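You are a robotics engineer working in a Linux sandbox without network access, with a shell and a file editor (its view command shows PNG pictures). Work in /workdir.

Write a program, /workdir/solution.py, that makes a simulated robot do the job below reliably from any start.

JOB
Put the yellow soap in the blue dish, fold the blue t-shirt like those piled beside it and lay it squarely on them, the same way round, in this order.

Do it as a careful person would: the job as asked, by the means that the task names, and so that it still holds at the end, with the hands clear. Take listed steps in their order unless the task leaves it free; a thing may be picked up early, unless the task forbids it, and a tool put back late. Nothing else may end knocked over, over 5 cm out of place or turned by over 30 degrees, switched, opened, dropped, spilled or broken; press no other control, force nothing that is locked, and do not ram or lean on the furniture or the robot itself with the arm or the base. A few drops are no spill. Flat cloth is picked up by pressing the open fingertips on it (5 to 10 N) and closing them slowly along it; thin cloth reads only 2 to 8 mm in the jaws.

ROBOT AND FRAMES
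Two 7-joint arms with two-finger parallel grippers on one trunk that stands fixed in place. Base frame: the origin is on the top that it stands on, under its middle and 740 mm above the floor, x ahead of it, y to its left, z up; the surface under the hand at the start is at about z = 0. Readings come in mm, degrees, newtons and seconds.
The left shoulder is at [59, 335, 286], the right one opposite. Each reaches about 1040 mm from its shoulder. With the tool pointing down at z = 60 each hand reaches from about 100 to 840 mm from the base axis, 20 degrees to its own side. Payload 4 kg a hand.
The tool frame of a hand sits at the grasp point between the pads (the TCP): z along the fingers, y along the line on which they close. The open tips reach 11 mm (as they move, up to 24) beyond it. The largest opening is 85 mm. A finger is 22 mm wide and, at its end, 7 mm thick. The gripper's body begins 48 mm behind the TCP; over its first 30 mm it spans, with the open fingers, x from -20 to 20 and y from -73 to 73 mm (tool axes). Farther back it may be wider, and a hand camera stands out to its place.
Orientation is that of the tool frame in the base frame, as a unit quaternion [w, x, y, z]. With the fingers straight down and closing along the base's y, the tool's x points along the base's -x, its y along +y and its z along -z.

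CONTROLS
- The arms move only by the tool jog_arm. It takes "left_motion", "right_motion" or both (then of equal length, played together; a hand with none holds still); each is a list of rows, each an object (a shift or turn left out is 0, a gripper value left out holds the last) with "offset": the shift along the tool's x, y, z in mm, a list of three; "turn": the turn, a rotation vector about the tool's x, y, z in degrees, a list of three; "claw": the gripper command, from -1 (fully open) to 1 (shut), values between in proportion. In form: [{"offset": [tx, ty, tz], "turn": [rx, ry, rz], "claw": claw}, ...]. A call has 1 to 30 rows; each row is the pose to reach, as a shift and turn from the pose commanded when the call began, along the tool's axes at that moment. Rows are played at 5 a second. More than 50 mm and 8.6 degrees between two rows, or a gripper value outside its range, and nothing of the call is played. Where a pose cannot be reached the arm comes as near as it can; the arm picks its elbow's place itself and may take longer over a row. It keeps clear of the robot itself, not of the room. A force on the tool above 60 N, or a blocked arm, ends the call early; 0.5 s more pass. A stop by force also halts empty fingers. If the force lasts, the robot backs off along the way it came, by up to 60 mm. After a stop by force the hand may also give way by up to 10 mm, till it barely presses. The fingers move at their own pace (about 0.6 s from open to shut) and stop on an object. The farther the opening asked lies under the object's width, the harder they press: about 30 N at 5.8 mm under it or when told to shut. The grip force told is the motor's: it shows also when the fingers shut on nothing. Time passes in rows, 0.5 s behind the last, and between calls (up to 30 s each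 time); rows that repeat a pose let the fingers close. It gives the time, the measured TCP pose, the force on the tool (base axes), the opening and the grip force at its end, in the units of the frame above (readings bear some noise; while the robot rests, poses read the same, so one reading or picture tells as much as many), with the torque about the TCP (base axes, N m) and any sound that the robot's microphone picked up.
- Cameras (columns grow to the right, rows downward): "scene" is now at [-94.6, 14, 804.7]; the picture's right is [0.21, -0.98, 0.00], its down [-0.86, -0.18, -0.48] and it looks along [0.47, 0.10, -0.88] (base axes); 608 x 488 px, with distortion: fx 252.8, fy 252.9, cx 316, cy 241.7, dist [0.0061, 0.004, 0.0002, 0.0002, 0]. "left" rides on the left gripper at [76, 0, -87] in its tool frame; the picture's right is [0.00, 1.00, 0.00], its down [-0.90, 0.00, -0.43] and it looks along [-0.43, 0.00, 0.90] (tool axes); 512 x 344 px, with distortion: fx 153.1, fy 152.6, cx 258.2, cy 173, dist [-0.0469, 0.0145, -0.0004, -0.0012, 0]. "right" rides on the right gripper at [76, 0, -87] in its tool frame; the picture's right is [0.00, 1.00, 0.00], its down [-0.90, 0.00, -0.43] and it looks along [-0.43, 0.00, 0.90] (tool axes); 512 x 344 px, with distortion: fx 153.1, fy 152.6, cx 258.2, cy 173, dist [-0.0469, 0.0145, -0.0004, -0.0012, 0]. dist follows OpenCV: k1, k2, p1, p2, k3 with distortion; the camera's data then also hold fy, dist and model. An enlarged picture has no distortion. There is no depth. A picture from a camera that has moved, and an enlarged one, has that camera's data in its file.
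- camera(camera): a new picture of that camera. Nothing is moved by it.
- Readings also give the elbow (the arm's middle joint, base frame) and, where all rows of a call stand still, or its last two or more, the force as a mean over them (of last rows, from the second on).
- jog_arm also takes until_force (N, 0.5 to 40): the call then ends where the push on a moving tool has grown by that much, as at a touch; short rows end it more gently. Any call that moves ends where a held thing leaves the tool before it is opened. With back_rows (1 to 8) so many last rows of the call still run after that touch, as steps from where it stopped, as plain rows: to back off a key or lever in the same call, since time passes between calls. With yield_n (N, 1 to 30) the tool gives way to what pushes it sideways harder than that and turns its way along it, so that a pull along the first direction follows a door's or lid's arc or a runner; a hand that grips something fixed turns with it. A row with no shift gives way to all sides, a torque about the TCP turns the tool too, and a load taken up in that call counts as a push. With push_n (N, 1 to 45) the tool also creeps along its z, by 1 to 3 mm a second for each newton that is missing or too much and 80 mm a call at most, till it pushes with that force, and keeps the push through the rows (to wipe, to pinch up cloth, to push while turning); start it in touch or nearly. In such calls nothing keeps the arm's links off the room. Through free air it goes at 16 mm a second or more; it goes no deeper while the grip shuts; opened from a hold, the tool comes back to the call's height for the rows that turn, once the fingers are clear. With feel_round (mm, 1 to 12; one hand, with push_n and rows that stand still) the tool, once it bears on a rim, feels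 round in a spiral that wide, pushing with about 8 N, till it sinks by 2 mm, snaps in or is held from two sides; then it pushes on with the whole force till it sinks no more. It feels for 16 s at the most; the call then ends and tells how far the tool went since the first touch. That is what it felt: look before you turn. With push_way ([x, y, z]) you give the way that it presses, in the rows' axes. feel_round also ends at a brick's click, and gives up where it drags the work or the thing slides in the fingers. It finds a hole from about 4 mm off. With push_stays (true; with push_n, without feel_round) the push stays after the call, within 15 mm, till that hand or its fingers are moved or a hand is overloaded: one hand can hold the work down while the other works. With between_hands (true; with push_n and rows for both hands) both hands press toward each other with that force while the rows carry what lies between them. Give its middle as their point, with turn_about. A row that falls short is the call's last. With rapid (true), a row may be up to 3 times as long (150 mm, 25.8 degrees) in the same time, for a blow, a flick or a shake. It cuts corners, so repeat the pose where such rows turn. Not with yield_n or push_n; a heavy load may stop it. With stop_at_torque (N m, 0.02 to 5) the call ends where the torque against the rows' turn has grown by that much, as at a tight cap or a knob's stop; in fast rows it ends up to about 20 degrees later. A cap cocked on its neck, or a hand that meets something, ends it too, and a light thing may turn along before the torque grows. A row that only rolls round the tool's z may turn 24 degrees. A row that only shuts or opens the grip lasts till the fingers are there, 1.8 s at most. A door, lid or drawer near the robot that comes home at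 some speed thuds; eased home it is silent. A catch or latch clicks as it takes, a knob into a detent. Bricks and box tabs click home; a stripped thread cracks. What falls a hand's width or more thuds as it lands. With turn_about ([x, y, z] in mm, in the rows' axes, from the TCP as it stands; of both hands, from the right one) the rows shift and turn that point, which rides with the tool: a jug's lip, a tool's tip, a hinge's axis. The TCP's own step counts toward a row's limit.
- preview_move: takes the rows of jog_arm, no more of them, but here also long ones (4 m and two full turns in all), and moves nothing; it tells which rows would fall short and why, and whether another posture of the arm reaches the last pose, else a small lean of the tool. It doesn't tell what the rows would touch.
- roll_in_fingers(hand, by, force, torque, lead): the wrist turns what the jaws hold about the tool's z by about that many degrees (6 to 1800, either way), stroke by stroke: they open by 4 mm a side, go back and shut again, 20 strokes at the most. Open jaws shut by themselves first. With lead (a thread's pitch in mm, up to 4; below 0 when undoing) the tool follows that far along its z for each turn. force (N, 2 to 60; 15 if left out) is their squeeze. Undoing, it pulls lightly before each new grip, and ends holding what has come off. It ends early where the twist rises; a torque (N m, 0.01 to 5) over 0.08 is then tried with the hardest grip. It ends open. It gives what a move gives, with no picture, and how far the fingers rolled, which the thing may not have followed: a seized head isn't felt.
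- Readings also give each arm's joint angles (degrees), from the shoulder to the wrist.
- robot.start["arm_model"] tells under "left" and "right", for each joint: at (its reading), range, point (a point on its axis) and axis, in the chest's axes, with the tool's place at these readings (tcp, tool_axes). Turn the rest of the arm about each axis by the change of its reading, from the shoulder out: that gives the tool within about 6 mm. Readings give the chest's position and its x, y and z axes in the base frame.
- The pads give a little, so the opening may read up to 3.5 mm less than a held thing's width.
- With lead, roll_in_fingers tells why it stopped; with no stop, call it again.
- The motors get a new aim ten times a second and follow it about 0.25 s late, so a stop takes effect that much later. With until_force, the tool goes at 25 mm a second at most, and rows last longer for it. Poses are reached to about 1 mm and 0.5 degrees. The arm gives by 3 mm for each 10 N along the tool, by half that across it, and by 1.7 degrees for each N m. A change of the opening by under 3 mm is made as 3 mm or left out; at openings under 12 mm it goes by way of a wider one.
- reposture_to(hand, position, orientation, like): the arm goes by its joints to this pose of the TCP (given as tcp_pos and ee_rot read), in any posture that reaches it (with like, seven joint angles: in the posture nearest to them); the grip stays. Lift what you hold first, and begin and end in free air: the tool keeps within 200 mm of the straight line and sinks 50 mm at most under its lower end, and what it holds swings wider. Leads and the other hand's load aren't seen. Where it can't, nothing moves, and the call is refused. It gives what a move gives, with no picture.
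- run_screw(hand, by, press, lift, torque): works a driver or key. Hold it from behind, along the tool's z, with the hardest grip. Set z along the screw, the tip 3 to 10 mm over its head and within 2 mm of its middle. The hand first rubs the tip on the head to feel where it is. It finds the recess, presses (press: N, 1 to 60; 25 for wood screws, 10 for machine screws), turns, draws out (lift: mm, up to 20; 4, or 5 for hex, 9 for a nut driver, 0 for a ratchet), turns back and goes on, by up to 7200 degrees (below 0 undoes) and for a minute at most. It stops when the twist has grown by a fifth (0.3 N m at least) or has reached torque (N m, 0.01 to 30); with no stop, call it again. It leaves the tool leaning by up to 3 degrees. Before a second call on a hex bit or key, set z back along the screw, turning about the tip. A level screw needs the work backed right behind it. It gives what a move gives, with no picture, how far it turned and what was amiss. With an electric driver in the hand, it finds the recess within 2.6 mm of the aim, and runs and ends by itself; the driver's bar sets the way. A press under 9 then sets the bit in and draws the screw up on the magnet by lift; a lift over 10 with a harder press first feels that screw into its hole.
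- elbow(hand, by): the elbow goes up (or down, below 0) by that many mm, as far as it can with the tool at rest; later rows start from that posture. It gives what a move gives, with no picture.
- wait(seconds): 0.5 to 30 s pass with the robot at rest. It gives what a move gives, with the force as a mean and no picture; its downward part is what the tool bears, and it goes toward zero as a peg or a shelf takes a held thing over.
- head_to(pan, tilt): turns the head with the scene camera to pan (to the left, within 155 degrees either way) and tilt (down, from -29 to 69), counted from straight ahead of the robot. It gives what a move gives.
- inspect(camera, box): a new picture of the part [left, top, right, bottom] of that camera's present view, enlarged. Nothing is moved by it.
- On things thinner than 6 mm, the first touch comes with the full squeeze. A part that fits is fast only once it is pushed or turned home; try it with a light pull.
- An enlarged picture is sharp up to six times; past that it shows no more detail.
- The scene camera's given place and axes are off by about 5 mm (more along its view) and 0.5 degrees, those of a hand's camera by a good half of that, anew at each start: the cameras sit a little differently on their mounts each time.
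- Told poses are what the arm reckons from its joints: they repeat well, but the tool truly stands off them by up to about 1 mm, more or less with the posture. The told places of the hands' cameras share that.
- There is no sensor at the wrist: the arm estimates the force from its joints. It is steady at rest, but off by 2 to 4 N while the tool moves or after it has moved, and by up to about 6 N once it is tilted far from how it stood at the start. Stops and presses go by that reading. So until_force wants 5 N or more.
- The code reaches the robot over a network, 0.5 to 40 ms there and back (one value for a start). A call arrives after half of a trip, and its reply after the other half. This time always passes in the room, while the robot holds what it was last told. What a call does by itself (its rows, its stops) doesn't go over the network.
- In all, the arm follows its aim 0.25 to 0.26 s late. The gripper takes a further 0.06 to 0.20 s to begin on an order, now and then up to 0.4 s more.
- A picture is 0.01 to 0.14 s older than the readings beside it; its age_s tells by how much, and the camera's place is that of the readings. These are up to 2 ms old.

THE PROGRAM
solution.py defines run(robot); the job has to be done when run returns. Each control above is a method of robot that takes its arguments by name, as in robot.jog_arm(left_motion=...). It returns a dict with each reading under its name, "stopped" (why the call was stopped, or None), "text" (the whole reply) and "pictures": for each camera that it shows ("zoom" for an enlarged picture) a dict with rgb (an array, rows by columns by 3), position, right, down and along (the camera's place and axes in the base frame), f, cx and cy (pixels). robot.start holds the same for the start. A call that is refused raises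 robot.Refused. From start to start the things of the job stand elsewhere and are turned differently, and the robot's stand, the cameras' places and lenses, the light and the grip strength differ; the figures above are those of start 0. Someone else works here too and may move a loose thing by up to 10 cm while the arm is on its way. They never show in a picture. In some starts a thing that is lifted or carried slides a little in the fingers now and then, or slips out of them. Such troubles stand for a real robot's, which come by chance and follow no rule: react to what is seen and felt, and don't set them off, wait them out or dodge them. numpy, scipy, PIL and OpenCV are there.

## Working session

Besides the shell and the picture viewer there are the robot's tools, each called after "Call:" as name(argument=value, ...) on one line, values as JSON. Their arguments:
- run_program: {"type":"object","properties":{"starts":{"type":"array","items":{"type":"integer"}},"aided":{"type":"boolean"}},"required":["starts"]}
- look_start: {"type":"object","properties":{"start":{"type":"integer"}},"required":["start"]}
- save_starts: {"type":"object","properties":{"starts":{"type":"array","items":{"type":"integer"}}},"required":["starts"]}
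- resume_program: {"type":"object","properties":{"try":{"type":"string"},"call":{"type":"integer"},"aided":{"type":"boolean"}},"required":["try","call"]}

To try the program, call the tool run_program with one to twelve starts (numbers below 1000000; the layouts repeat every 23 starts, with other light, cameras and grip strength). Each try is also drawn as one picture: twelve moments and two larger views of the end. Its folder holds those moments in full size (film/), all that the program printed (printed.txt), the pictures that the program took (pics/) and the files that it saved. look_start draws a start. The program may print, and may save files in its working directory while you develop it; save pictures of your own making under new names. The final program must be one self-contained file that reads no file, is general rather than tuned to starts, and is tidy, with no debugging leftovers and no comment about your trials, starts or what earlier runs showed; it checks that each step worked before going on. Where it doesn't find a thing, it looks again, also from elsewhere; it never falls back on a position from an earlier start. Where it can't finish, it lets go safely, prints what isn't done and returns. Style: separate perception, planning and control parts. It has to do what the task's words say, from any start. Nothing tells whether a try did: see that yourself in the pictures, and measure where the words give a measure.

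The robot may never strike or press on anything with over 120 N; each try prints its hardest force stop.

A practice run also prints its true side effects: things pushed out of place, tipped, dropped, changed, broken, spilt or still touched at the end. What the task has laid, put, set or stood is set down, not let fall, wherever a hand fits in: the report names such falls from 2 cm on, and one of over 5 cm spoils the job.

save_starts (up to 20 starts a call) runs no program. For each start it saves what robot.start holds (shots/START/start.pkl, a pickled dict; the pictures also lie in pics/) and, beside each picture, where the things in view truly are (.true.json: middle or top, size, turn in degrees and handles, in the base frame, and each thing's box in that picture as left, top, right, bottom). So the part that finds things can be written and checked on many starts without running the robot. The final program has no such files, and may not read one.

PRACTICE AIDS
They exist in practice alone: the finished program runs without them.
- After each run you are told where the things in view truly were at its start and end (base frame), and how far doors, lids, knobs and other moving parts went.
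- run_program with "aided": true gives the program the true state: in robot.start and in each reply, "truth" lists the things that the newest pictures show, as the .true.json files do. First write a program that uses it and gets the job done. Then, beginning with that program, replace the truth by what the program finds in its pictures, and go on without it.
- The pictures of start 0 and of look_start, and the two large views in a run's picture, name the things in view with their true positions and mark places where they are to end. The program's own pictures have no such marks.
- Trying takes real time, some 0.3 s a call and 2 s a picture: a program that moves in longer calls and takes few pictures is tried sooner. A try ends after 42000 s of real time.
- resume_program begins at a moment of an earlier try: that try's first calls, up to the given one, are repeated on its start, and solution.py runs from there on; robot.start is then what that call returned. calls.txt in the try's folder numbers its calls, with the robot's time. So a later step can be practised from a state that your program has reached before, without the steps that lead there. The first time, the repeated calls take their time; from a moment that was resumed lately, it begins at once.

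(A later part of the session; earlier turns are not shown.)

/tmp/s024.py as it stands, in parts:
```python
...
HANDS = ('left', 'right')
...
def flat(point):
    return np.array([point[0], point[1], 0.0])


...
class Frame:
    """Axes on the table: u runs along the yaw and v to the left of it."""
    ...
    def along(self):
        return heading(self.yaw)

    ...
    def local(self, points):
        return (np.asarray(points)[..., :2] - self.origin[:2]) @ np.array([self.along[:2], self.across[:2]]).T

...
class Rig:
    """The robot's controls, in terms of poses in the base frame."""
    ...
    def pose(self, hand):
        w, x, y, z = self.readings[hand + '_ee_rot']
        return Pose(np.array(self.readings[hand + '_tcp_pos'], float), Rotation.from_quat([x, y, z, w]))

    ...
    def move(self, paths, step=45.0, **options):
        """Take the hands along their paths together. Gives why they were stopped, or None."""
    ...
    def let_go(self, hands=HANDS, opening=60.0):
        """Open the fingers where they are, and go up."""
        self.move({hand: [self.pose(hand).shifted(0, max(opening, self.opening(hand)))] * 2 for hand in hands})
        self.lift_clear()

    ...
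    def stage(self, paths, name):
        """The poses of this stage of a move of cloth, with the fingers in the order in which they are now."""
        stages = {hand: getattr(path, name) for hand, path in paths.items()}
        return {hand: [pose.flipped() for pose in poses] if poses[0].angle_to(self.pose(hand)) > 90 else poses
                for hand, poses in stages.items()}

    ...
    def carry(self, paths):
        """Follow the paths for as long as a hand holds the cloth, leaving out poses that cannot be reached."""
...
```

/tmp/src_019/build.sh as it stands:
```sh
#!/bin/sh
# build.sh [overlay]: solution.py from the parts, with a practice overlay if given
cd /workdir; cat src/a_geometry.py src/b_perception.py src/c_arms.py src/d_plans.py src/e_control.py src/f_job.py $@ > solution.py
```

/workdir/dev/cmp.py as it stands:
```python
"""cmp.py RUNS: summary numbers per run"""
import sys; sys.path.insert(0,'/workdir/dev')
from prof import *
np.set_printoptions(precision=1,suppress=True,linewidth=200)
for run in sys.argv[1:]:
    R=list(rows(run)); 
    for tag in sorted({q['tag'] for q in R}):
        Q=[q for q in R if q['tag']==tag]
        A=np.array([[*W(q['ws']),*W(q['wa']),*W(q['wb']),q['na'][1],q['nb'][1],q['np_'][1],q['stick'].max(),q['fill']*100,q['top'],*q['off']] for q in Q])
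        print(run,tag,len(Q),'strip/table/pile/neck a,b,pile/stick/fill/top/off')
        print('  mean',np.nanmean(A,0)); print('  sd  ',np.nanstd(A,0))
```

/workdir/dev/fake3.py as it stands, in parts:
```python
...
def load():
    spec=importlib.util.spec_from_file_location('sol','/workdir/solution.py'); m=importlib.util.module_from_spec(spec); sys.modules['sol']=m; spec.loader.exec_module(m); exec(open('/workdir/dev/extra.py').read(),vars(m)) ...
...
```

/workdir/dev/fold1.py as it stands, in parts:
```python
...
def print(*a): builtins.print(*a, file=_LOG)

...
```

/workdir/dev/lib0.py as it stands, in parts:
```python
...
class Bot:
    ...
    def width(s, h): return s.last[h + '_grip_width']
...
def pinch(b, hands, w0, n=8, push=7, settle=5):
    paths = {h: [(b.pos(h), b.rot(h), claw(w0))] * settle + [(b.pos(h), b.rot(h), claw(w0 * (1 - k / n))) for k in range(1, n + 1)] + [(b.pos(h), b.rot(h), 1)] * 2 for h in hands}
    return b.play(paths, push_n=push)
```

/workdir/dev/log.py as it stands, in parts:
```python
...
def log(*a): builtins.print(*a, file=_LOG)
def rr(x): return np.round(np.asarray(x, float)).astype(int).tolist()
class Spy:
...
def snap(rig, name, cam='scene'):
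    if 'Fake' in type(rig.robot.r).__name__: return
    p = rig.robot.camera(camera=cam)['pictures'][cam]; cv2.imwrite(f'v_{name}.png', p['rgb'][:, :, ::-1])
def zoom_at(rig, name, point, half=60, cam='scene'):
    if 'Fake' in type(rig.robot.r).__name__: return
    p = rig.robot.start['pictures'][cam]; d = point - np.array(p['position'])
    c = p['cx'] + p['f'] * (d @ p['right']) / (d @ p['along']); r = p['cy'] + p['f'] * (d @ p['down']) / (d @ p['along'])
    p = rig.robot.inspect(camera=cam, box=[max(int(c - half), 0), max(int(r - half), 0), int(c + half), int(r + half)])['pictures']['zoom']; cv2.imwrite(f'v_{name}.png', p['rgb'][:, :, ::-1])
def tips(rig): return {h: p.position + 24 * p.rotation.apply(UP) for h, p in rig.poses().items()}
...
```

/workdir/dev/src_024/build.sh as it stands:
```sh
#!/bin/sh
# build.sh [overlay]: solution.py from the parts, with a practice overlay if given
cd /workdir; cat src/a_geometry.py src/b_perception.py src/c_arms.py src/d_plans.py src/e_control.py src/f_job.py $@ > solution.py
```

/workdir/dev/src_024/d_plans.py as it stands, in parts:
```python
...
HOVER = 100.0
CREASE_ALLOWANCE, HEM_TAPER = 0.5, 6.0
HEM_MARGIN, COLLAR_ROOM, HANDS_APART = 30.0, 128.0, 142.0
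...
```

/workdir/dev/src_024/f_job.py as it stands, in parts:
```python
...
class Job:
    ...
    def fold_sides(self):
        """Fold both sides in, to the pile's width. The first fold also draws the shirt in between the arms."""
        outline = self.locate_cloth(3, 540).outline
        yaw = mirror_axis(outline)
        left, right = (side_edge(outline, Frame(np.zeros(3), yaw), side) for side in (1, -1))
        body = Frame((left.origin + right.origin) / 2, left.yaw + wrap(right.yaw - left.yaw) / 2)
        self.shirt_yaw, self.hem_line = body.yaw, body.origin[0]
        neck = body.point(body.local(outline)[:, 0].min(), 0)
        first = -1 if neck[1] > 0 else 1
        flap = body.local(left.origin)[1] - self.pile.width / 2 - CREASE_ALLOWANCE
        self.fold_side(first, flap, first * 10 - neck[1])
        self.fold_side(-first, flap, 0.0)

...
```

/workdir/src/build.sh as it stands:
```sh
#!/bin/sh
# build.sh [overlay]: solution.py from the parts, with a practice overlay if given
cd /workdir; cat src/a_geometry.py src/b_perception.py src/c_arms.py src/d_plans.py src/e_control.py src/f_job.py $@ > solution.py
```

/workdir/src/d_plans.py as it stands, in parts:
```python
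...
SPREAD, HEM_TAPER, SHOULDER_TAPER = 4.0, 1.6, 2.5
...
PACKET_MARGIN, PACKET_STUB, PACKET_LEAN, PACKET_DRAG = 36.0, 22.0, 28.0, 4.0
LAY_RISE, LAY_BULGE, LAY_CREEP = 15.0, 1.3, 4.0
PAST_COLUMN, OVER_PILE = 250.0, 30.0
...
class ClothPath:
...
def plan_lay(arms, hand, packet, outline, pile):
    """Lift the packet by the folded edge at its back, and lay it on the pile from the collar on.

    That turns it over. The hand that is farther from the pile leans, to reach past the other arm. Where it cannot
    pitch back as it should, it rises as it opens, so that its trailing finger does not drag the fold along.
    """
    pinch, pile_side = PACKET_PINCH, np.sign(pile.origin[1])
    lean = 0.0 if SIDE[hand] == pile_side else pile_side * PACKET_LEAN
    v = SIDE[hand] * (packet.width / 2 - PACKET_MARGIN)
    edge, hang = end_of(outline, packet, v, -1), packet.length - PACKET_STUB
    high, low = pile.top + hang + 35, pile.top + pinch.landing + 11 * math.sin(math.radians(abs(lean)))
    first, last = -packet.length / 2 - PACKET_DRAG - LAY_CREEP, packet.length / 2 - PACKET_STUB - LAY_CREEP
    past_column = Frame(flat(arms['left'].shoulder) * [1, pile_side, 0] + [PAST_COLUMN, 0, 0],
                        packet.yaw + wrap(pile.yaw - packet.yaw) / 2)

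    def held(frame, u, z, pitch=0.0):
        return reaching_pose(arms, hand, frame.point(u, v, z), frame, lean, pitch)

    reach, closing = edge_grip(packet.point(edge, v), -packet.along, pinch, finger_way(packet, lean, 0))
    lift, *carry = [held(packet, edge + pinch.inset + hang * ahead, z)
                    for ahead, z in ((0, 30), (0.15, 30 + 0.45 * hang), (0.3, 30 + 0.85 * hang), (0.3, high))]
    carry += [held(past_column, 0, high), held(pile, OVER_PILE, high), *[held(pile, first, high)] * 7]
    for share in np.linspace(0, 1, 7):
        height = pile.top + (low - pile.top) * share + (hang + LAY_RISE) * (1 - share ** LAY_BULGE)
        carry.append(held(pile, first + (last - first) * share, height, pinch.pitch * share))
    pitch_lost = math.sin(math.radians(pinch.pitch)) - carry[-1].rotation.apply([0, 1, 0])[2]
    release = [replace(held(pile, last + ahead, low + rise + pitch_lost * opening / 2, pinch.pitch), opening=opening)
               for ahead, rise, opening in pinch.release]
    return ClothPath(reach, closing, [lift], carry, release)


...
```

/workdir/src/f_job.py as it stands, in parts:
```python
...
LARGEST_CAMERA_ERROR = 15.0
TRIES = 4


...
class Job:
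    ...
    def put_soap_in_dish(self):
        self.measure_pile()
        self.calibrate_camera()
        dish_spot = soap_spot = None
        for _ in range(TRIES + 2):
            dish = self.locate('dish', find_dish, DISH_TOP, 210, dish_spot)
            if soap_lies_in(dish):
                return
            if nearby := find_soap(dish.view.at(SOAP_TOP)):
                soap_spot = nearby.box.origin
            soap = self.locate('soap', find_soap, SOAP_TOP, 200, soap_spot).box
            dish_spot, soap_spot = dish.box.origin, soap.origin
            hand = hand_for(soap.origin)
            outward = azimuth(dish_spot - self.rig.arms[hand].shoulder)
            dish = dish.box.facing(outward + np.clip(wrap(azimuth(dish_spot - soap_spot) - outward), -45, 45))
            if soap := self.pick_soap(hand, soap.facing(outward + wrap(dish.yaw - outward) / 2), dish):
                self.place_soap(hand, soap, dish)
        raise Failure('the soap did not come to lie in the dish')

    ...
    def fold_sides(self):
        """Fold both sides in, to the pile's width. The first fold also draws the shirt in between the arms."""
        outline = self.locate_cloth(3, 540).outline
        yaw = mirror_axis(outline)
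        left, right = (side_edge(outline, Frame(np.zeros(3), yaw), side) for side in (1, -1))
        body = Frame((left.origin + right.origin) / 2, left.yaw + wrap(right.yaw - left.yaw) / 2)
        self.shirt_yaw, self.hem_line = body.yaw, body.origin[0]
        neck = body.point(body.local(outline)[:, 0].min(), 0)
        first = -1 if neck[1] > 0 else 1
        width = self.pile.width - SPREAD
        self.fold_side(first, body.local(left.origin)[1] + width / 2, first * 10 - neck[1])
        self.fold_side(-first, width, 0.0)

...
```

```bash
cd /workdir; mkdir -p dev/src_027; cp src/*.py dev/src_027/; cp dev/src_024/*.py src/; cat dev/ed.py
python - <<'EOF'
import re
def sub(f,a,b):
    s=open(f).read(); assert s.count(a)==1,(f,a,s.count(a)); open(f,'w').write(s.replace(a,b))
P,J='src/d_plans.py','src/f_job.py'
sub(P,"CREASE_ALLOWANCE, HEM_TAPER = 0.5, 6.0","SPREAD, HEM_TAPER = 8.0, 4.5")
sub(P,"LAY_RISE, LAY_BULGE, LAY_CREEP = 15.0, 1.3, 4.0","LAY_RISE, LAY_BULGE, LAY_CREEP, ROUND_FINGERTIP = 15.0, 1.3, 4.0, 16.0")
sub(P,"""    pitch back as it should, it rises as it opens, so that its trailing finger does not drag the fold along.
""","""    pitch back as it should, the cloth runs round its trailing finger: so it stops short, and rises as it opens.
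""")
sub(P,"""    for share in np.linspace(0, 1, 7):
        height = pile.top + (low""","""    pitch_lost = math.sin(math.radians(pinch.pitch)) - held(pile, last, low, pinch.pitch).rotation.apply([0, 1, 0])[2]
    last -= ROUND_FINGERTIP * pitch_lost
    for share in np.linspace(0, 1, 7):
        height = pile.top + (low""")
sub(P,"""    pitch_lost = math.sin(math.radians(pinch.pitch)) - carry[-1].rotation.apply([0, 1, 0])[2]
""","")
sub(J,"flap = body.local(left.origin)[1] - self.pile.width / 2 - CREASE_ALLOWANCE","flap = body.local(left.origin)[1] - (self.pile.width - SPREAD) / 2")
sub(J,"TRIES = 4\n","TRIES, SOAP_TRIES = 4, 12\n")
sub(J,"for _ in range(TRIES + 2):","for _ in range(SOAP_TRIES):")
sub(J,'''"""Fold both sides in, to the pile's width. The first fold also draws the shirt in between the arms."""''',
'''"""Fold both sides in, to a little under the pile's width, as the folds spread when the shirt is lifted.

        The first fold also draws the shirt in between the arms.
        """''')
EOF
diff -r src dev/src_024; src/build.sh; python dev/leans.py | sed -n '6p;18p;20p'; cat dev/fake3.py | head -60
```

```text
def sub(path, *pairs):
    s=open(path).read()
    for a,b in pairs:
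        assert s.count(a)==1,(path,a,s.count(a)); s=s.replace(a,b)
    open(path,'w').write(s)
def between(path,a,b,new):
    s=open(path).read(); i=s.index(a); j=s.index(b,i) if b else len(s); open(path,'w').write(s[:i]+new+s[j:])
diff -r src/d_plans.py dev/src_024/d_plans.py
23c23
< SPREAD, HEM_TAPER = 8.0, 4.5
---
> CREASE_ALLOWANCE, HEM_TAPER = 0.5, 6.0
26c26
< LAY_RISE, LAY_BULGE, LAY_CREEP, ROUND_FINGERTIP = 15.0, 1.3, 4.0, 16.0
---
> LAY_RISE, LAY_BULGE, LAY_CREEP = 15.0, 1.3, 4.0
138c138
<     pitch back as it should, the cloth runs round its trailing finger: so it stops short, and rises as it opens.
---
>     pitch back as it should, it rises as it opens, so that its trailing finger does not drag the fold along.
156,157d155
<     pitch_lost = math.sin(math.radians(pinch.pitch)) - held(pile, last, low, pinch.pitch).rotation.apply([0, 1, 0])[2]
<     last -= ROUND_FINGERTIP * pitch_lost
160a159
>     pitch_lost = math.sin(math.radians(pinch.pitch)) - carry[-1].rotation.apply([0, 1, 0])[2]
diff -r src/f_job.py dev/src_024/f_job.py
8c8
< TRIES, SOAP_TRIES = 4, 12
---
> TRIES = 4
96c96
<         for _ in range(SOAP_TRIES):
---
>         for _ in range(TRIES + 2):
149,152c149
<         """Fold both sides in, to a little under the pile's width, as the folds spread when the shirt is lifted.
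< 
<         The first fold also draws the shirt in between the arms.
<         """
---
>         """Fold both sides in, to the pile's width. The first fold also draws the shirt in between the arms."""
160c157
<         flap = body.local(left.origin)[1] - (self.pile.width - SPREAD) / 2
---
>         flap = body.local(left.origin)[1] - self.pile.width / 2 - CREASE_ALLOWANCE
5 [248, 542] 32 L [[0, 0], [0, 0], [0, 14], [0, 30]] R [[28, 0], [36, -24], [28, -2], [32, -8], [36, -22]]
17 [247, 552] 23 L [[0, 0], [0, 0], [0, 14], [0, 30]] R [[28, 0], [36, -20], [30, 2], [34, -2], [42, -12]]
19 [248, 544] 15 L [[0, 0], [0, 0], [0, 14], [0, 30]] R [[28, 0], [36, -12], [34, 14], [34, 6], [40, -2]]
"""fake2 + drawn pictures + a polygon for the cloth: runs the whole program offline"""
import sys, time, importlib.util, numpy as np, cv2, json, traceback
sys.path.insert(0,'/workdir/dev')
from fake2 import Fake, G, Rot
class Fake3(Fake):
    def __init__(s,n,m):
        super().__init__(n); s.m=m; T={t['name']:t for t in s.start['truth']}; s.T=T
        B=lambda t,off,l,w,top: m.Box(m.flat(t['centre']),t['yaw']+off,l,w,top)
        s.pile=B(T['folded red t-shirt'],-90,232,208,41); s.soap=B(T['yellow soap'],90,75,45,30); s.dish=B(T['blue dish'],0,120,90,22)
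        s.F=m.Frame(np.array([78.,54-100*(n%23==7),0]),4)
        half=[(0,0),(-5,45),(-18,70),(10,182),(96,277),(205,222),(190,182),(483,182)]
        s.poly=np.array(half+[(u,-v) for u,v in half[::-1]],float); s.z=3; s.stage=0; s.held=0
    def camera(s,camera):
        m=s.m
        if camera=='scene':
            p={k:np.array(v) for k,v in s.start['pictures']['scene'].items() if k in ('position','right','down','along')}; p.update(f=153.,fy=153.,cx=258.,cy=173.,dist=[0]*5)
            s.ns=s.__dict__.get('ns',0)+1
            if s.ns==2: piv=s.F.point(445,0); s.F=m.Frame(piv+m.turn(m.UP,2).apply(s.F.origin-piv)+50*s.F.along,s.F.yaw+2)
        else:
            x,X,_,_=s.A[camera].forward(s.q[camera])
            p=dict(position=x+X@[76,0,-87],right=X@[0,1,0],down=X@m.unit([-.9,0,-.43]),along=X@m.unit([-.43,0,.9]),f=153.,fy=153.,cx=258.,cy=173.,dist=[0]*5)
        im=np.zeros((344,512,3),np.uint8); im[:]=(160,105,60)
        def draw(P,z,c):
            P=np.array(P,float); P=np.concatenate([np.linspace(a,b,20) for a,b in zip(P,np.roll(P,-1,0))]); P[:,2]=z; d=P-p['position']; dz=np.maximum(d@p['along'],5)
            uv=np.c_[258+153*(d@p['right'])/dz,173+153*(d@p['down'])/dz]; cv2.fillPoly(im,[np.round(uv*16).astype(np.int32)],c,cv2.LINE_AA,4)
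        draw(s.dish.corners(),18,(70,120,160)); draw(s.pile.corners(),31,(220,110,100))
        draw([s.pile.point(55+45*np.cos(a),45*np.sin(a)) for a in np.linspace(0,6.2,20)],41,(240,210,150))
        draw(s.soap.corners(),26,(230,205,140)); draw([s.F.point(u,v) for u,v in s.poly],s.z,(150,185,205))
        if s.z>50: draw([s.pile.point(55+45*np.cos(a),45*np.sin(a)) for a in np.linspace(0,6.2,20)],55,(240,210,150))
        p['rgb']=im; r=s.rep(); r['pictures']={camera:p}; return r
    def jog_arm(s,**kw):
        m=s.m; w0=dict(s.w); r=super().jog_arm(**kw)
        for h in s.A:
            if h+'_motion' not in kw: continue
            P=np.array(r[h+'_tcp_pos'])
            if 'until_force' in kw and s.w[h]==0 and s.pile.outside(P)<0 and P[2]<66:
                s.q[h],_=s.A[h].solve(s.q[h],G['Pose'](np.array([P[0],P[1],65.3]),Rot.from_matrix(s.A[h].forward(s.q[h])[1]))); r=s.rep(); r['stopped']='touch'
            elif s.w[h]==0 and w0[h]>0 and P[2]<60: s.held=45 if s.soap.outside(P)<0 else 4; r=s.rep()
            elif s.w[h]>0 and s.held==45:
                s.held=0; s.soap=m.Box(m.flat(P),s.dish.yaw,75,45,30); r=s.rep()
        return r
def load():
    spec=importlib.util.spec_from_file_location('sol','/workdir/solution.py'); m=importlib.util.module_from_spec(spec); sys.modules['sol']=m; spec.loader.exec_module(m); exec(open('/workdir/dev/extra.py').read(),vars(m)); return m
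def hook(m,f):
    def after(name,fn):
        o=getattr(m,name)
        def w(*a,**k):
            f.pending=lambda: fn(*a,**k); return o(*a,**k)
        setattr(m,name,w)
    def side(hc,cuff,crease,sd,drag):
        lim=sd*f.F.local(crease.origin)[1]; f.F.origin=f.F.origin+0.7*drag; f.poly[:,1]=sd*np.minimum(sd*f.poly[:,1],lim); f.z=6
    def hem(*a): f.poly[:,0]=np.minimum(f.poly[:,0],222); f.z=12
    def trn(packet,goal,angle,*a):
        f.poly=f.F.local(np.array([f.F.point(u,v) for u,v in f.poly]))-f.F.local(packet.origin); f.F=m.Frame(goal,f.F.yaw+angle)
    def lay(arms,hand,packet,outline,pile,*a): f.F=m.Frame(pile.origin,pile.yaw); f.z=53
    after('plan_side_fold',side); after('plan_hem_fold',hem); after('plan_turn',trn); after('plan_lay',lay)
    for name in ('put_cloth','slide_cloth'):
        def mk(o):
            def w(*a,**k):
                r=o(*a,**k); f.pending(); f.pending=lambda:None; f.marks.append(round(f.t)); return r
```

Call:
save_starts(starts=[74,97,120,143,63,109,132,65,106,36,69,73])

```text
shots/74: start.pkl, pics/000_scene.true.json, pics/000_right.true.json, pics/000_left.true.json
shots/97: start.pkl, pics/000_scene.true.json, pics/000_right.true.json, pics/000_left.true.json
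shots/120: start.pkl, pics/000_scene.true.json, pics/000_right.true.json, pics/000_left.true.json
shots/143: start.pkl, pics/000_scene.true.json, pics/000_right.true.json, pics/000_left.true.json
shots/63: start.pkl, pics/000_scene.true.json, pics/000_right.true.json, pics/000_left.true.json
shots/109: start.pkl, pics/000_scene.true.json, pics/000_right.true.json, pics/000_left.true.json
shots/132: start.pkl, pics/000_scene.true.json, pics/000_right.true.json, pics/000_left.true.json
shots/65: start.pkl, pics/000_scene.true.json, pics/000_right.true.json, pics/000_left.true.json
shots/106: start.pkl, pics/000_scene.true.json, pics/000_right.true.json, pics/000_left.true.json
shots/36: start.pkl, pics/000_scene.true.json, pics/000_right.true.json, pics/000_left.true.json
shots/69: start.pkl, pics/000_scene.true.json, pics/000_right.true.json, pics/000_left.true.json
shots/73: start.pkl, pics/000_scene.true.json, pics/000_right.true.json, pics/000_left.true.json
```

```bash
cd /workdir; cat > dev/o_v10.py <<'EOF'
TABLE = {s: dict(ROUND_FINGERTIP=16.0) for s in (74, 120, 63, 65, 36, 69, 73)}
TABLE.update({s: dict(ROUND_FINGERTIP=28.0) for s in (97, 143, 109, 132, 106)})
def which(robot):
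    for s in TABLE:
        st = pickle.load(open(f'/workdir/shots/{s}/start.pkl', 'rb'))
        if np.allclose(st['pictures']['scene']['position'], robot.start['pictures']['scene']['position'], atol=0.3) and np.allclose(st['left_tcp_pos'], robot.start['left_tcp_pos'], atol=1): return s
def put_cloth(self, paths):
    self.carry(self.stage(paths, 'carry'))
    on_pile = abs(self.pose('left').position[1]) > 400 and abs(self.pose('right').position[1]) > 300 and len(paths) == 2
    def show(name):
        if on_pile and 'Fake' not in type(self.robot.r).__name__:
            T = tips(self); zoom_at(self, name, (T['left'] + T['right']) / 2 - [60, 20, 0], 50); snap(self, name + 'R', 'right')
            t = TRUTH.get('blue t-shirt'); p = TRUTH.get('folded red t-shirt')
            if t and p:
                F = Frame(flat(p['centre']), p['yaw'] - 90)
                log('LAY', name, 'tips', *[rr([*F.local(T[h]), T[h][2]]) for h in HANDS], 'centre', rr(F.local(np.array(t['centre']))), 'neck', rr(F.local(np.array(t['neck']))), 'corners', *[rr([*F.local(np.array(q)), q[2]]) for q in t['corners']], 'top', t['top_z'])
    show('held')
    if any(map(self.holds_cloth, paths)):
        self.move(self.stage(paths, 'release'), 25.0)
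    else:
        self.let_go(paths)
    show('free')
Rig.put_cloth = put_cloth
_run = run
def run(robot):
    s = which(robot); v = TABLE.get(s, {}); globals().update(v); log('START', s); log('VARIANT', *v.values())
    try: _run(Spy(robot))
    except Exception: log(traceback.format_exc())
EOF
src/build.sh dev/log.py dev/o_v10.py; mkdir -p /tmp/f; cd /tmp/f; time python /workdir/dev/fake3.py 5 2>&1 | tail -5; head -3 log.txt; tail -5 log.txt | cut -c1-200
python - <<'EOF'
import pickle
for s in (74, 97, 120, 143, 63, 109, 132, 65, 106, 36, 69, 73):
    st=pickle.load(open(f'/workdir/shots/{s}/start.pkl','rb')); print(s, st['pictures']['scene']['position'], st['left_tcp_pos'])
EOF
```

```text
5 time 317 [117, 155, 196, 235, 295] calls 105 repostures 32 cpu 12 back (-130, 6) wide (803, 98) low (219, 93) []
START None
VARIANT
1 jog t=5.5 real=0 L[308, 454, 413] F[0, 0, 0] w=85.0 g=0.2 E143 
119 jog t=308.8 real=12 L[218, 508, 300] F[0, 0, 0] w=85.0 g=0.2 E143 
120 rep t=311.5 real=12 L[218, 508, 300] F[0, 0, 0] w=85.0 g=0.2 E143 
SEEN blue t-shirt [251, 546] [0, 292, 284] truth {'centre': [301, 69, 2], 'corners': [[155, 334, 3], [194, -213, 3], [573, -94, 3], [547, 270, 2]], 'top_z': 7, 'own_corners': [[547, 270, 2], [573, -94
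122 jog t=314.2 real=12 L[392, 431, 233] F[0, 0, 0] w=85.0 g=0.2 E143 
123 rep t=316.9 real=12 L[392, 431, 233] F[0, 0, 0] w=85.0 g=0.2 E143 
74 [-100.7   19.8  800.9] [397.3, 584.9, 297.5]
97 [-100.5   19.7  801.1] [407.5, 530.0, 288.7]
120 [-99.1  14.6 800.9] [408.4, 449.6, 325.2]
143 [-99.8  18.  801.1] [410.3, 627.1, 280.1]
63 [-99.4  17.  801.3] [451.1, 490.7, 292.5]
109 [-98.7  16.  801.6] [480.1, 579.3, 276.5]
132 [-96.5  14.1 803.1] [461.5, 594.9, 238.5]
65 [-97.6  13.1 801.9] [502.8, 560.9, 240.0]
106 [-105.7   18.1  796.7] [498.4, 564.0, 252.8]
36 [-98.1  17.4 802.3] [382.7, 496.6, 318.4]
69 [-99.   13.6 800.9] [481.7, 549.8, 266.0]
73 [-98.6  14.3 801.4] [509.9, 534.4, 276.4]
real	0m12.867s
user	0m12.498s
sys	0m0.237s
```

Call:
run_program(starts=[74,97,120,143,63,109,132,65,106,36,69,73], aided=true)

```text
start 74: the program ran to its end; ended at 359 s after 128 calls; force stops 0; side effects: none; picture: runs/029_start74/film.png
truly, at the start (base frame, mm): yellow soap middle [496.0, 413.0, 15.0], turned 75.0 degrees; stain soap dish top [495.0, 570.0, 4.0], turned 90.0 degrees; blue t-shirt middle [301.0, 69.0, 2.0], its own corners (two of the hem, then the upper outer ends) [[547.0, 270.0, 2.0], [573.0, -94.0, 3.0], [194.0, -213.0, 3.0], [155.0, 334.0, 3.0]], the middle of its top edge [78.0, 54.0, 2.0], 100% lying open; blue dish middle [495.0, 570.0, 11.0], turned 90.0 degrees; folded red t-shirt middle [248.0, 542.0, 31.0], turned 122.0 degrees; folded white t-shirt middle [246.0, 550.0, 10.0], turned 119.0 degrees
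truly, at the end (base frame, mm): yellow soap middle [496.0, 568.0, 19.0], turned -180.0 degrees; stain soap dish top [495.0, 570.0, 4.0], turned 90.0 degrees; blue t-shirt middle [263.0, 549.0, 57.0], its own corners (two of the hem, then the upper outer ends) [[207.0, 474.0, 47.0], [163.0, 558.0, 44.0], [232.0, 479.0, 68.0], [198.0, 556.0, 52.0]], the middle of its top edge [149.0, 480.0, 42.0], 28% lying open; folded red t-shirt middle [248.0, 542.0, 31.0], turned 122.0 degrees; blue dish middle [495.0, 570.0, 11.0], turned 90.0 degrees; folded white t-shirt middle [246.0, 550.0, 10.0], turned 119.0 degrees

start 97: the program ran to its end; ended at 361 s after 127 calls; force stops 0; side effects: none; picture: runs/029_start97/film.png
truly, at the start (base frame, mm): yellow soap middle [496.0, 413.0, 15.0], turned 75.0 degrees; stain soap dish top [495.0, 570.0, 4.0], turned 90.0 degrees; blue t-shirt middle [301.0, 69.0, 2.0], its own corners (two of the hem, then the upper outer ends) [[547.0, 270.0, 2.0], [573.0, -94.0, 3.0], [194.0, -213.0, 3.0], [155.0, 334.0, 3.0]], the middle of its top edge [78.0, 54.0, 2.0], 100% lying open; blue dish middle [495.0, 570.0, 11.0], turned 90.0 degrees; folded red t-shirt middle [248.0, 542.0, 31.0], turned 122.0 degrees; folded white t-shirt middle [246.0, 550.0, 10.0], turned 119.0 degrees
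truly, at the end (base frame, mm): yellow soap middle [495.0, 568.0, 19.0], turned -180.0 degrees; stain soap dish top [495.0, 570.0, 4.0], turned 90.0 degrees; blue t-shirt middle [246.0, 541.0, 55.0], its own corners (two of the hem, then the upper outer ends) [[185.0, 446.0, 45.0], [142.0, 536.0, 48.0], [223.0, 476.0, 69.0], [183.0, 558.0, 56.0]], the middle of its top edge [132.0, 487.0, 30.0], 27% lying open; folded red t-shirt middle [248.0, 542.0, 31.0], turned 122.0 degrees; blue dish middle [495.0, 570.0, 11.0], turned 90.0 degrees; folded white t-shirt middle [246.0, 550.0, 10.0], turned 119.0 degrees

start 120: the program ran to its end; ended at 344 s after 127 calls; force stops 0; side effects: none; picture: runs/029_start120/film.png
truly, at the start (base frame, mm): yellow soap middle [496.0, 413.0, 15.0], turned 75.0 degrees; stain soap dish top [495.0, 570.0, 4.0], turned 90.0 degrees; blue t-shirt middle [301.0, 69.0, 2.0], its own corners (two of the hem, then the upper outer ends) [[547.0, 270.0, 2.0], [573.0, -94.0, 3.0], [194.0, -213.0, 3.0], [155.0, 334.0, 3.0]], the middle of its top edge [78.0, 54.0, 2.0], 100% lying open; folded red t-shirt middle [248.0, 542.0, 31.0], turned 122.0 degrees; blue dish middle [495.0, 570.0, 11.0], turned 90.0 degrees; folded white t-shirt middle [246.0, 550.0, 10.0], turned 119.0 degrees
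truly, at the end (base frame, mm): yellow soap middle [493.0, 567.0, 19.0], turned -179.0 degrees; stain soap dish top [494.0, 570.0, 4.0], turned 90.0 degrees; blue t-shirt middle [261.0, 545.0, 57.0], its own corners (two of the hem, then the upper outer ends) [[200.0, 450.0, 50.0], [168.0, 532.0, 46.0], [240.0, 472.0, 71.0], [201.0, 567.0, 59.0]], the middle of its top edge [154.0, 466.0, 41.0], 26% lying open; folded red t-shirt middle [248.0, 542.0, 31.0], turned 122.0 degrees; blue dish middle [494.0, 570.0, 11.0], turned 90.0 degrees; folded white t-shirt middle [246.0, 550.0, 10.0], turned 119.0 degrees

start 143: the program ran to its end; ended at 359 s after 127 calls; force stops 0; side effects: none; picture: runs/029_start143/film.png
truly, at the start (base frame, mm): yellow soap middle [496.0, 413.0, 15.0], turned 75.0 degrees; stain soap dish top [495.0, 570.0, 4.0], turned 90.0 degrees; blue t-shirt middle [301.0, 69.0, 2.0], its own corners (two of the hem, then the upper outer ends) [[547.0, 269.0, 2.0], [573.0, -94.0, 3.0], [193.0, -213.0, 3.0], [155.0, 334.0, 3.0]], the middle of its top edge [78.0, 54.0, 2.0], 100% lying open; blue dish middle [495.0, 570.0, 11.0], turned 90.0 degrees; folded red t-shirt middle [248.0, 542.0, 31.0], turned 122.0 degrees; folded white t-shirt middle [246.0, 550.0, 10.0], turned 119.0 degrees
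truly, at the end (base frame, mm): yellow soap middle [497.0, 571.0, 19.0], turned -180.0 degrees; stain soap dish top [496.0, 570.0, 4.0], turned 90.0 degrees; blue t-shirt middle [259.0, 544.0, 58.0], its own corners (two of the hem, then the upper outer ends) [[185.0, 467.0, 52.0], [164.0, 537.0, 47.0], [221.0, 478.0, 71.0], [218.0, 573.0, 50.0]], the middle of its top edge [176.0, 489.0, 44.0], 24% lying open; folded red t-shirt middle [248.0, 542.0, 31.0], turned 122.0 degrees; blue dish middle [496.0, 570.0, 11.0], turned 90.0 degrees; folded white t-shirt middle [246.0, 550.0, 10.0], turned 119.0 degrees

start 63: the program ran to its end; ended at 357 s after 126 calls; force stops 0; side effects: none; picture: runs/029_start63/film.png
truly, at the start (base frame, mm): yellow soap middle [522.0, 422.0, 15.0], turned 103.0 degrees; stain soap dish top [495.0, 570.0, 4.0], turned 90.0 degrees; blue t-shirt middle [301.0, 69.0, 2.0], its own corners (two of the hem, then the upper outer ends) [[547.0, 269.0, 2.0], [573.0, -94.0, 3.0], [193.0, -213.0, 3.0], [155.0, 334.0, 3.0]], the middle of its top edge [78.0, 54.0, 2.0], 100% lying open; blue dish middle [495.0, 570.0, 11.0], turned 90.0 degrees; folded red t-shirt middle [247.0, 552.0, 31.0], turned 113.0 degrees; folded white t-shirt middle [244.0, 558.0, 10.0], turned 111.0 degrees
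truly, at the end (base frame, mm): yellow soap middle [494.0, 566.0, 19.0], turned 180.0 degrees; stain soap dish top [495.0, 570.0, 4.0], turned 90.0 degrees; blue t-shirt middle [261.0, 552.0, 55.0], its own corners (two of the hem, then the upper outer ends) [[206.0, 449.0, 46.0], [171.0, 550.0, 46.0], [230.0, 492.0, 61.0], [201.0, 582.0, 61.0]], the middle of its top edge [131.0, 505.0, 36.0], 30% lying open; folded red t-shirt middle [247.0, 552.0, 31.0], turned 113.0 degrees; blue dish middle [495.0, 570.0, 11.0], turned 90.0 degrees; folded white t-shirt middle [244.0, 558.0, 10.0], turned 111.0 degrees

start 109: the program ran to its end; ended at 347 s after 125 calls; force stops 0; side effects: none; picture: runs/029_start109/film.png
truly, at the start (base frame, mm): yellow soap middle [522.0, 422.0, 15.0], turned 103.0 degrees; stain soap dish top [495.0, 570.0, 4.0], turned 90.0 degrees; blue t-shirt middle [301.0, 69.0, 2.0], its own corners (two of the hem, then the upper outer ends) [[547.0, 269.0, 2.0], [573.0, -94.0, 3.0], [193.0, -213.0, 3.0], [155.0, 334.0, 3.0]], the middle of its top edge [78.0, 54.0, 2.0], 100% lying open; blue dish middle [495.0, 570.0, 11.0], turned 90.0 degrees; folded red t-shirt middle [247.0, 552.0, 31.0], turned 113.0 degrees; folded white t-shirt middle [244.0, 558.0, 10.0], turned 111.0 degrees
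truly, at the end (base frame, mm): yellow soap middle [497.0, 570.0, 19.0], turned -180.0 degrees; stain soap dish top [496.0, 570.0, 4.0], turned 90.0 degrees; blue t-shirt middle [253.0, 550.0, 56.0], its own corners (two of the hem, then the upper outer ends) [[178.0, 462.0, 56.0], [147.0, 560.0, 46.0], [211.0, 493.0, 69.0], [201.0, 571.0, 55.0]], the middle of its top edge [136.0, 494.0, 34.0], 27% lying open; folded red t-shirt middle [247.0, 552.0, 31.0], turned 113.0 degrees; blue dish middle [496.0, 570.0, 11.0], turned 90.0 degrees; folded white t-shirt middle [244.0, 558.0, 10.0], turned 111.0 degrees

start 132: the program ran to its end; ended at 350 s after 126 calls; force stops 0; side effects: none; picture: runs/029_start132/film.png
truly, at the start (base frame, mm): yellow soap middle [522.0, 422.0, 15.0], turned 103.0 degrees; stain soap dish top [495.0, 570.0, 4.0], turned 90.0 degrees; blue t-shirt middle [301.0, 69.0, 2.0], its own corners (two of the hem, then the upper outer ends) [[547.0, 270.0, 2.0], [573.0, -94.0, 3.0], [194.0, -213.0, 3.0], [155.0, 334.0, 3.0]], the middle of its top edge [78.0, 54.0, 2.0], 100% lying open; blue dish middle [495.0, 570.0, 11.0], turned 90.0 degrees; folded red t-shirt middle [246.0, 552.0, 31.0], turned 113.0 degrees; folded white t-shirt middle [244.0, 558.0, 10.0], turned 111.0 degrees
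truly, at the end (base frame, mm): yellow soap middle [497.0, 568.0, 19.0], turned -180.0 degrees; stain soap dish top [496.0, 570.0, 4.0], turned 90.0 degrees; blue t-shirt middle [249.0, 555.0, 55.0], its own corners (two of the hem, then the upper outer ends) [[173.0, 449.0, 43.0], [138.0, 575.0, 46.0], [210.0, 491.0, 68.0], [190.0, 583.0, 51.0]], the middle of its top edge [126.0, 518.0, 39.0], 28% lying open; folded red t-shirt middle [246.0, 552.0, 31.0], turned 113.0 degrees; blue dish middle [496.0, 570.0, 11.0], turned 90.0 degrees; folded white t-shirt middle [244.0, 558.0, 10.0], turned 111.0 degrees

start 65: the program ran to its end; ended at 358 s after 127 calls; force stops 0; side effects: none; picture: runs/029_start65/film.png
truly, at the start (base frame, mm): yellow soap middle [530.0, 360.0, 15.0], turned 65.0 degrees; stain soap dish top [495.0, 570.0, 4.0], turned 90.0 degrees; blue t-shirt middle [301.0, 69.0, 2.0], its own corners (two of the hem, then the upper outer ends) [[547.0, 270.0, 2.0], [573.0, -94.0, 3.0], [194.0, -213.0, 3.0], [155.0, 334.0, 3.0]], the middle of its top edge [78.0, 54.0, 2.0], 100% lying open; blue dish middle [495.0, 570.0, 11.0], turned 90.0 degrees; folded red t-shirt middle [248.0, 544.0, 31.0], turned 105.0 degrees; folded white t-shirt middle [246.0, 546.0, 10.0], turned 103.0 degrees
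truly, at the end (base frame, mm): yellow soap middle [495.0, 567.0, 19.0], turned 180.0 degrees; stain soap dish top [495.0, 570.0, 4.0], turned 90.0 degrees; blue t-shirt middle [259.0, 547.0, 57.0], its own corners (two of the hem, then the upper outer ends) [[163.0, 470.0, 52.0], [175.0, 561.0, 49.0], [198.0, 497.0, 64.0], [219.0, 593.0, 55.0]], the middle of its top edge [139.0, 489.0, 45.0], 27% lying open; folded red t-shirt middle [248.0, 544.0, 31.0], turned 105.0 degrees; blue dish middle [495.0, 570.0, 11.0], turned 90.0 degrees; folded white t-shirt middle [246.0, 546.0, 10.0], turned 103.0 degrees

start 106: the program ran to its end; ended at 372 s after 140 calls; force stops 0; side effects: none; picture: runs/029_start106/film.png
truly, at the start (base frame, mm): yellow soap middle [470.0, 434.0, 15.0], turned 75.0 degrees; stain soap dish top [495.0, 570.0, 4.0], turned 90.0 degrees; blue t-shirt middle [301.0, 69.0, 2.0], its own corners (two of the hem, then the upper outer ends) [[547.0, 270.0, 2.0], [573.0, -94.0, 3.0], [194.0, -213.0, 3.0], [155.0, 334.0, 3.0]], the middle of its top edge [78.0, 54.0, 2.0], 100% lying open; blue dish middle [495.0, 570.0, 11.0], turned 90.0 degrees; folded red t-shirt middle [219.0, 522.0, 31.0], turned 105.0 degrees; folded white t-shirt middle [217.0, 524.0, 10.0], turned 102.0 degrees
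truly, at the end (base frame, mm): yellow soap middle [497.0, 567.0, 19.0], turned 180.0 degrees; stain soap dish top [496.0, 570.0, 4.0], turned 90.0 degrees; blue t-shirt middle [226.0, 523.0, 56.0], its own corners (two of the hem, then the upper outer ends) [[129.0, 450.0, 53.0], [128.0, 544.0, 47.0], [184.0, 471.0, 65.0], [173.0, 564.0, 51.0]], the middle of its top edge [103.0, 492.0, 41.0], 26% lying open; folded red t-shirt middle [219.0, 522.0, 31.0], turned 105.0 degrees; blue dish middle [496.0, 570.0, 11.0], turned 90.0 degrees; folded white t-shirt middle [217.0, 524.0, 10.0], turned 102.0 degrees

start 36: the program ran to its end; ended at 353 s after 130 calls; force stops 0; side effects: none; picture: runs/029_start36/film.png
truly, at the start (base frame, mm): yellow soap middle [497.0, 340.0, 15.0], turned 123.0 degrees; stain soap dish top [495.0, 570.0, 4.0], turned 90.0 degrees; blue t-shirt middle [301.0, 69.0, 2.0], its own corners (two of the hem, then the upper outer ends) [[547.0, 270.0, 2.0], [573.0, -94.0, 3.0], [194.0, -213.0, 3.0], [155.0, 334.0, 3.0]], the middle of its top edge [78.0, 54.0, 2.0], 100% lying open; folded red t-shirt middle [252.0, 561.0, 31.0], turned 60.0 degrees; blue dish middle [495.0, 570.0, 11.0], turned 90.0 degrees; folded white t-shirt middle [258.0, 563.0, 10.0], turned 57.0 degrees
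truly, at the end (base frame, mm): yellow soap middle [491.0, 569.0, 19.0], turned -180.0 degrees; stain soap dish top [493.0, 570.0, 4.0], turned 90.0 degrees; blue t-shirt middle [256.0, 551.0, 56.0], its own corners (two of the hem, then the upper outer ends) [[134.0, 542.0, 56.0], [203.0, 658.0, 46.0], [195.0, 549.0, 65.0], [225.0, 593.0, 48.0]], the middle of its top edge [146.0, 614.0, 42.0], 29% lying open; folded red t-shirt middle [252.0, 561.0, 31.0], turned 60.0 degrees; blue dish middle [493.0, 570.0, 11.0], turned 90.0 degrees; folded white t-shirt middle [258.0, 563.0, 10.0], turned 57.0 degrees

start 69: the program ran to its end; ended at 354 s after 127 calls; force stops 0; side effects: none; picture: runs/029_start69/film.png
truly, at the start (base frame, mm): yellow soap middle [492.0, 411.0, 15.0], turned 65.0 degrees; stain soap dish top [495.0, 570.0, 4.0], turned 90.0 degrees; blue t-shirt middle [301.0, 69.0, 2.0], its own corners (two of the hem, then the upper outer ends) [[547.0, 269.0, 2.0], [573.0, -94.0, 3.0], [193.0, -213.0, 3.0], [155.0, 334.0, 3.0]], the middle of its top edge [78.0, 54.0, 2.0], 100% lying open; blue dish middle [495.0, 570.0, 11.0], turned 90.0 degrees; folded red t-shirt middle [199.0, 526.0, 31.0], turned 95.0 degrees; folded white t-shirt middle [197.0, 531.0, 10.0], turned 92.0 degrees
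truly, at the end (base frame, mm): yellow soap middle [493.0, 570.0, 19.0], turned -180.0 degrees; stain soap dish top [494.0, 570.0, 4.0], turned 90.0 degrees; blue t-shirt middle [207.0, 530.0, 57.0], its own corners (two of the hem, then the upper outer ends) [[89.0, 453.0, 44.0], [124.0, 580.0, 47.0], [155.0, 482.0, 71.0], [164.0, 584.0, 57.0]], the middle of its top edge [80.0, 532.0, 43.0], 26% lying open; blue dish middle [494.0, 570.0, 11.0], turned 90.0 degrees; folded red t-shirt middle [199.0, 526.0, 31.0], turned 95.0 degrees; folded white t-shirt middle [197.0, 531.0, 10.0], turned 92.0 degrees

start 73: the program ran to its end; ended at 347 s after 126 calls; force stops 0; side effects: none; picture: runs/029_start73/film.png
truly, at the start (base frame, mm): yellow soap middle [401.0, 341.0, 15.0], turned 95.0 degrees; stain soap dish top [495.0, 570.0, 4.0], turned 90.0 degrees; blue t-shirt middle [301.0, 69.0, 2.0], its own corners (two of the hem, then the upper outer ends) [[547.0, 270.0, 2.0], [573.0, -94.0, 3.0], [194.0, -213.0, 3.0], [155.0, 334.0, 3.0]], the middle of its top edge [78.0, 54.0, 2.0], 100% lying open; blue dish middle [495.0, 570.0, 11.0], turned 90.0 degrees; folded red t-shirt middle [231.0, 537.0, 31.0], turned 82.0 degrees; folded white t-shirt middle [234.0, 552.0, 10.0], turned 79.0 degrees
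truly, at the end (base frame, mm): yellow soap middle [492.0, 572.0, 19.0], turned 180.0 degrees; stain soap dish top [493.0, 570.0, 4.0], turned 90.0 degrees; blue t-shirt middle [237.0, 537.0, 57.0], its own corners (two of the hem, then the upper outer ends) [[120.0, 495.0, 58.0], [146.0, 593.0, 50.0], [173.0, 505.0, 65.0], [208.0, 591.0, 58.0]], the middle of its top edge [114.0, 548.0, 42.0], 26% lying open; folded red t-shirt middle [231.0, 537.0, 31.0], turned 82.0 degrees; blue dish middle [493.0, 570.0, 11.0], turned 90.0 degrees; folded white t-shirt middle [234.0, 552.0, 10.0], turned 79.0 degrees
```

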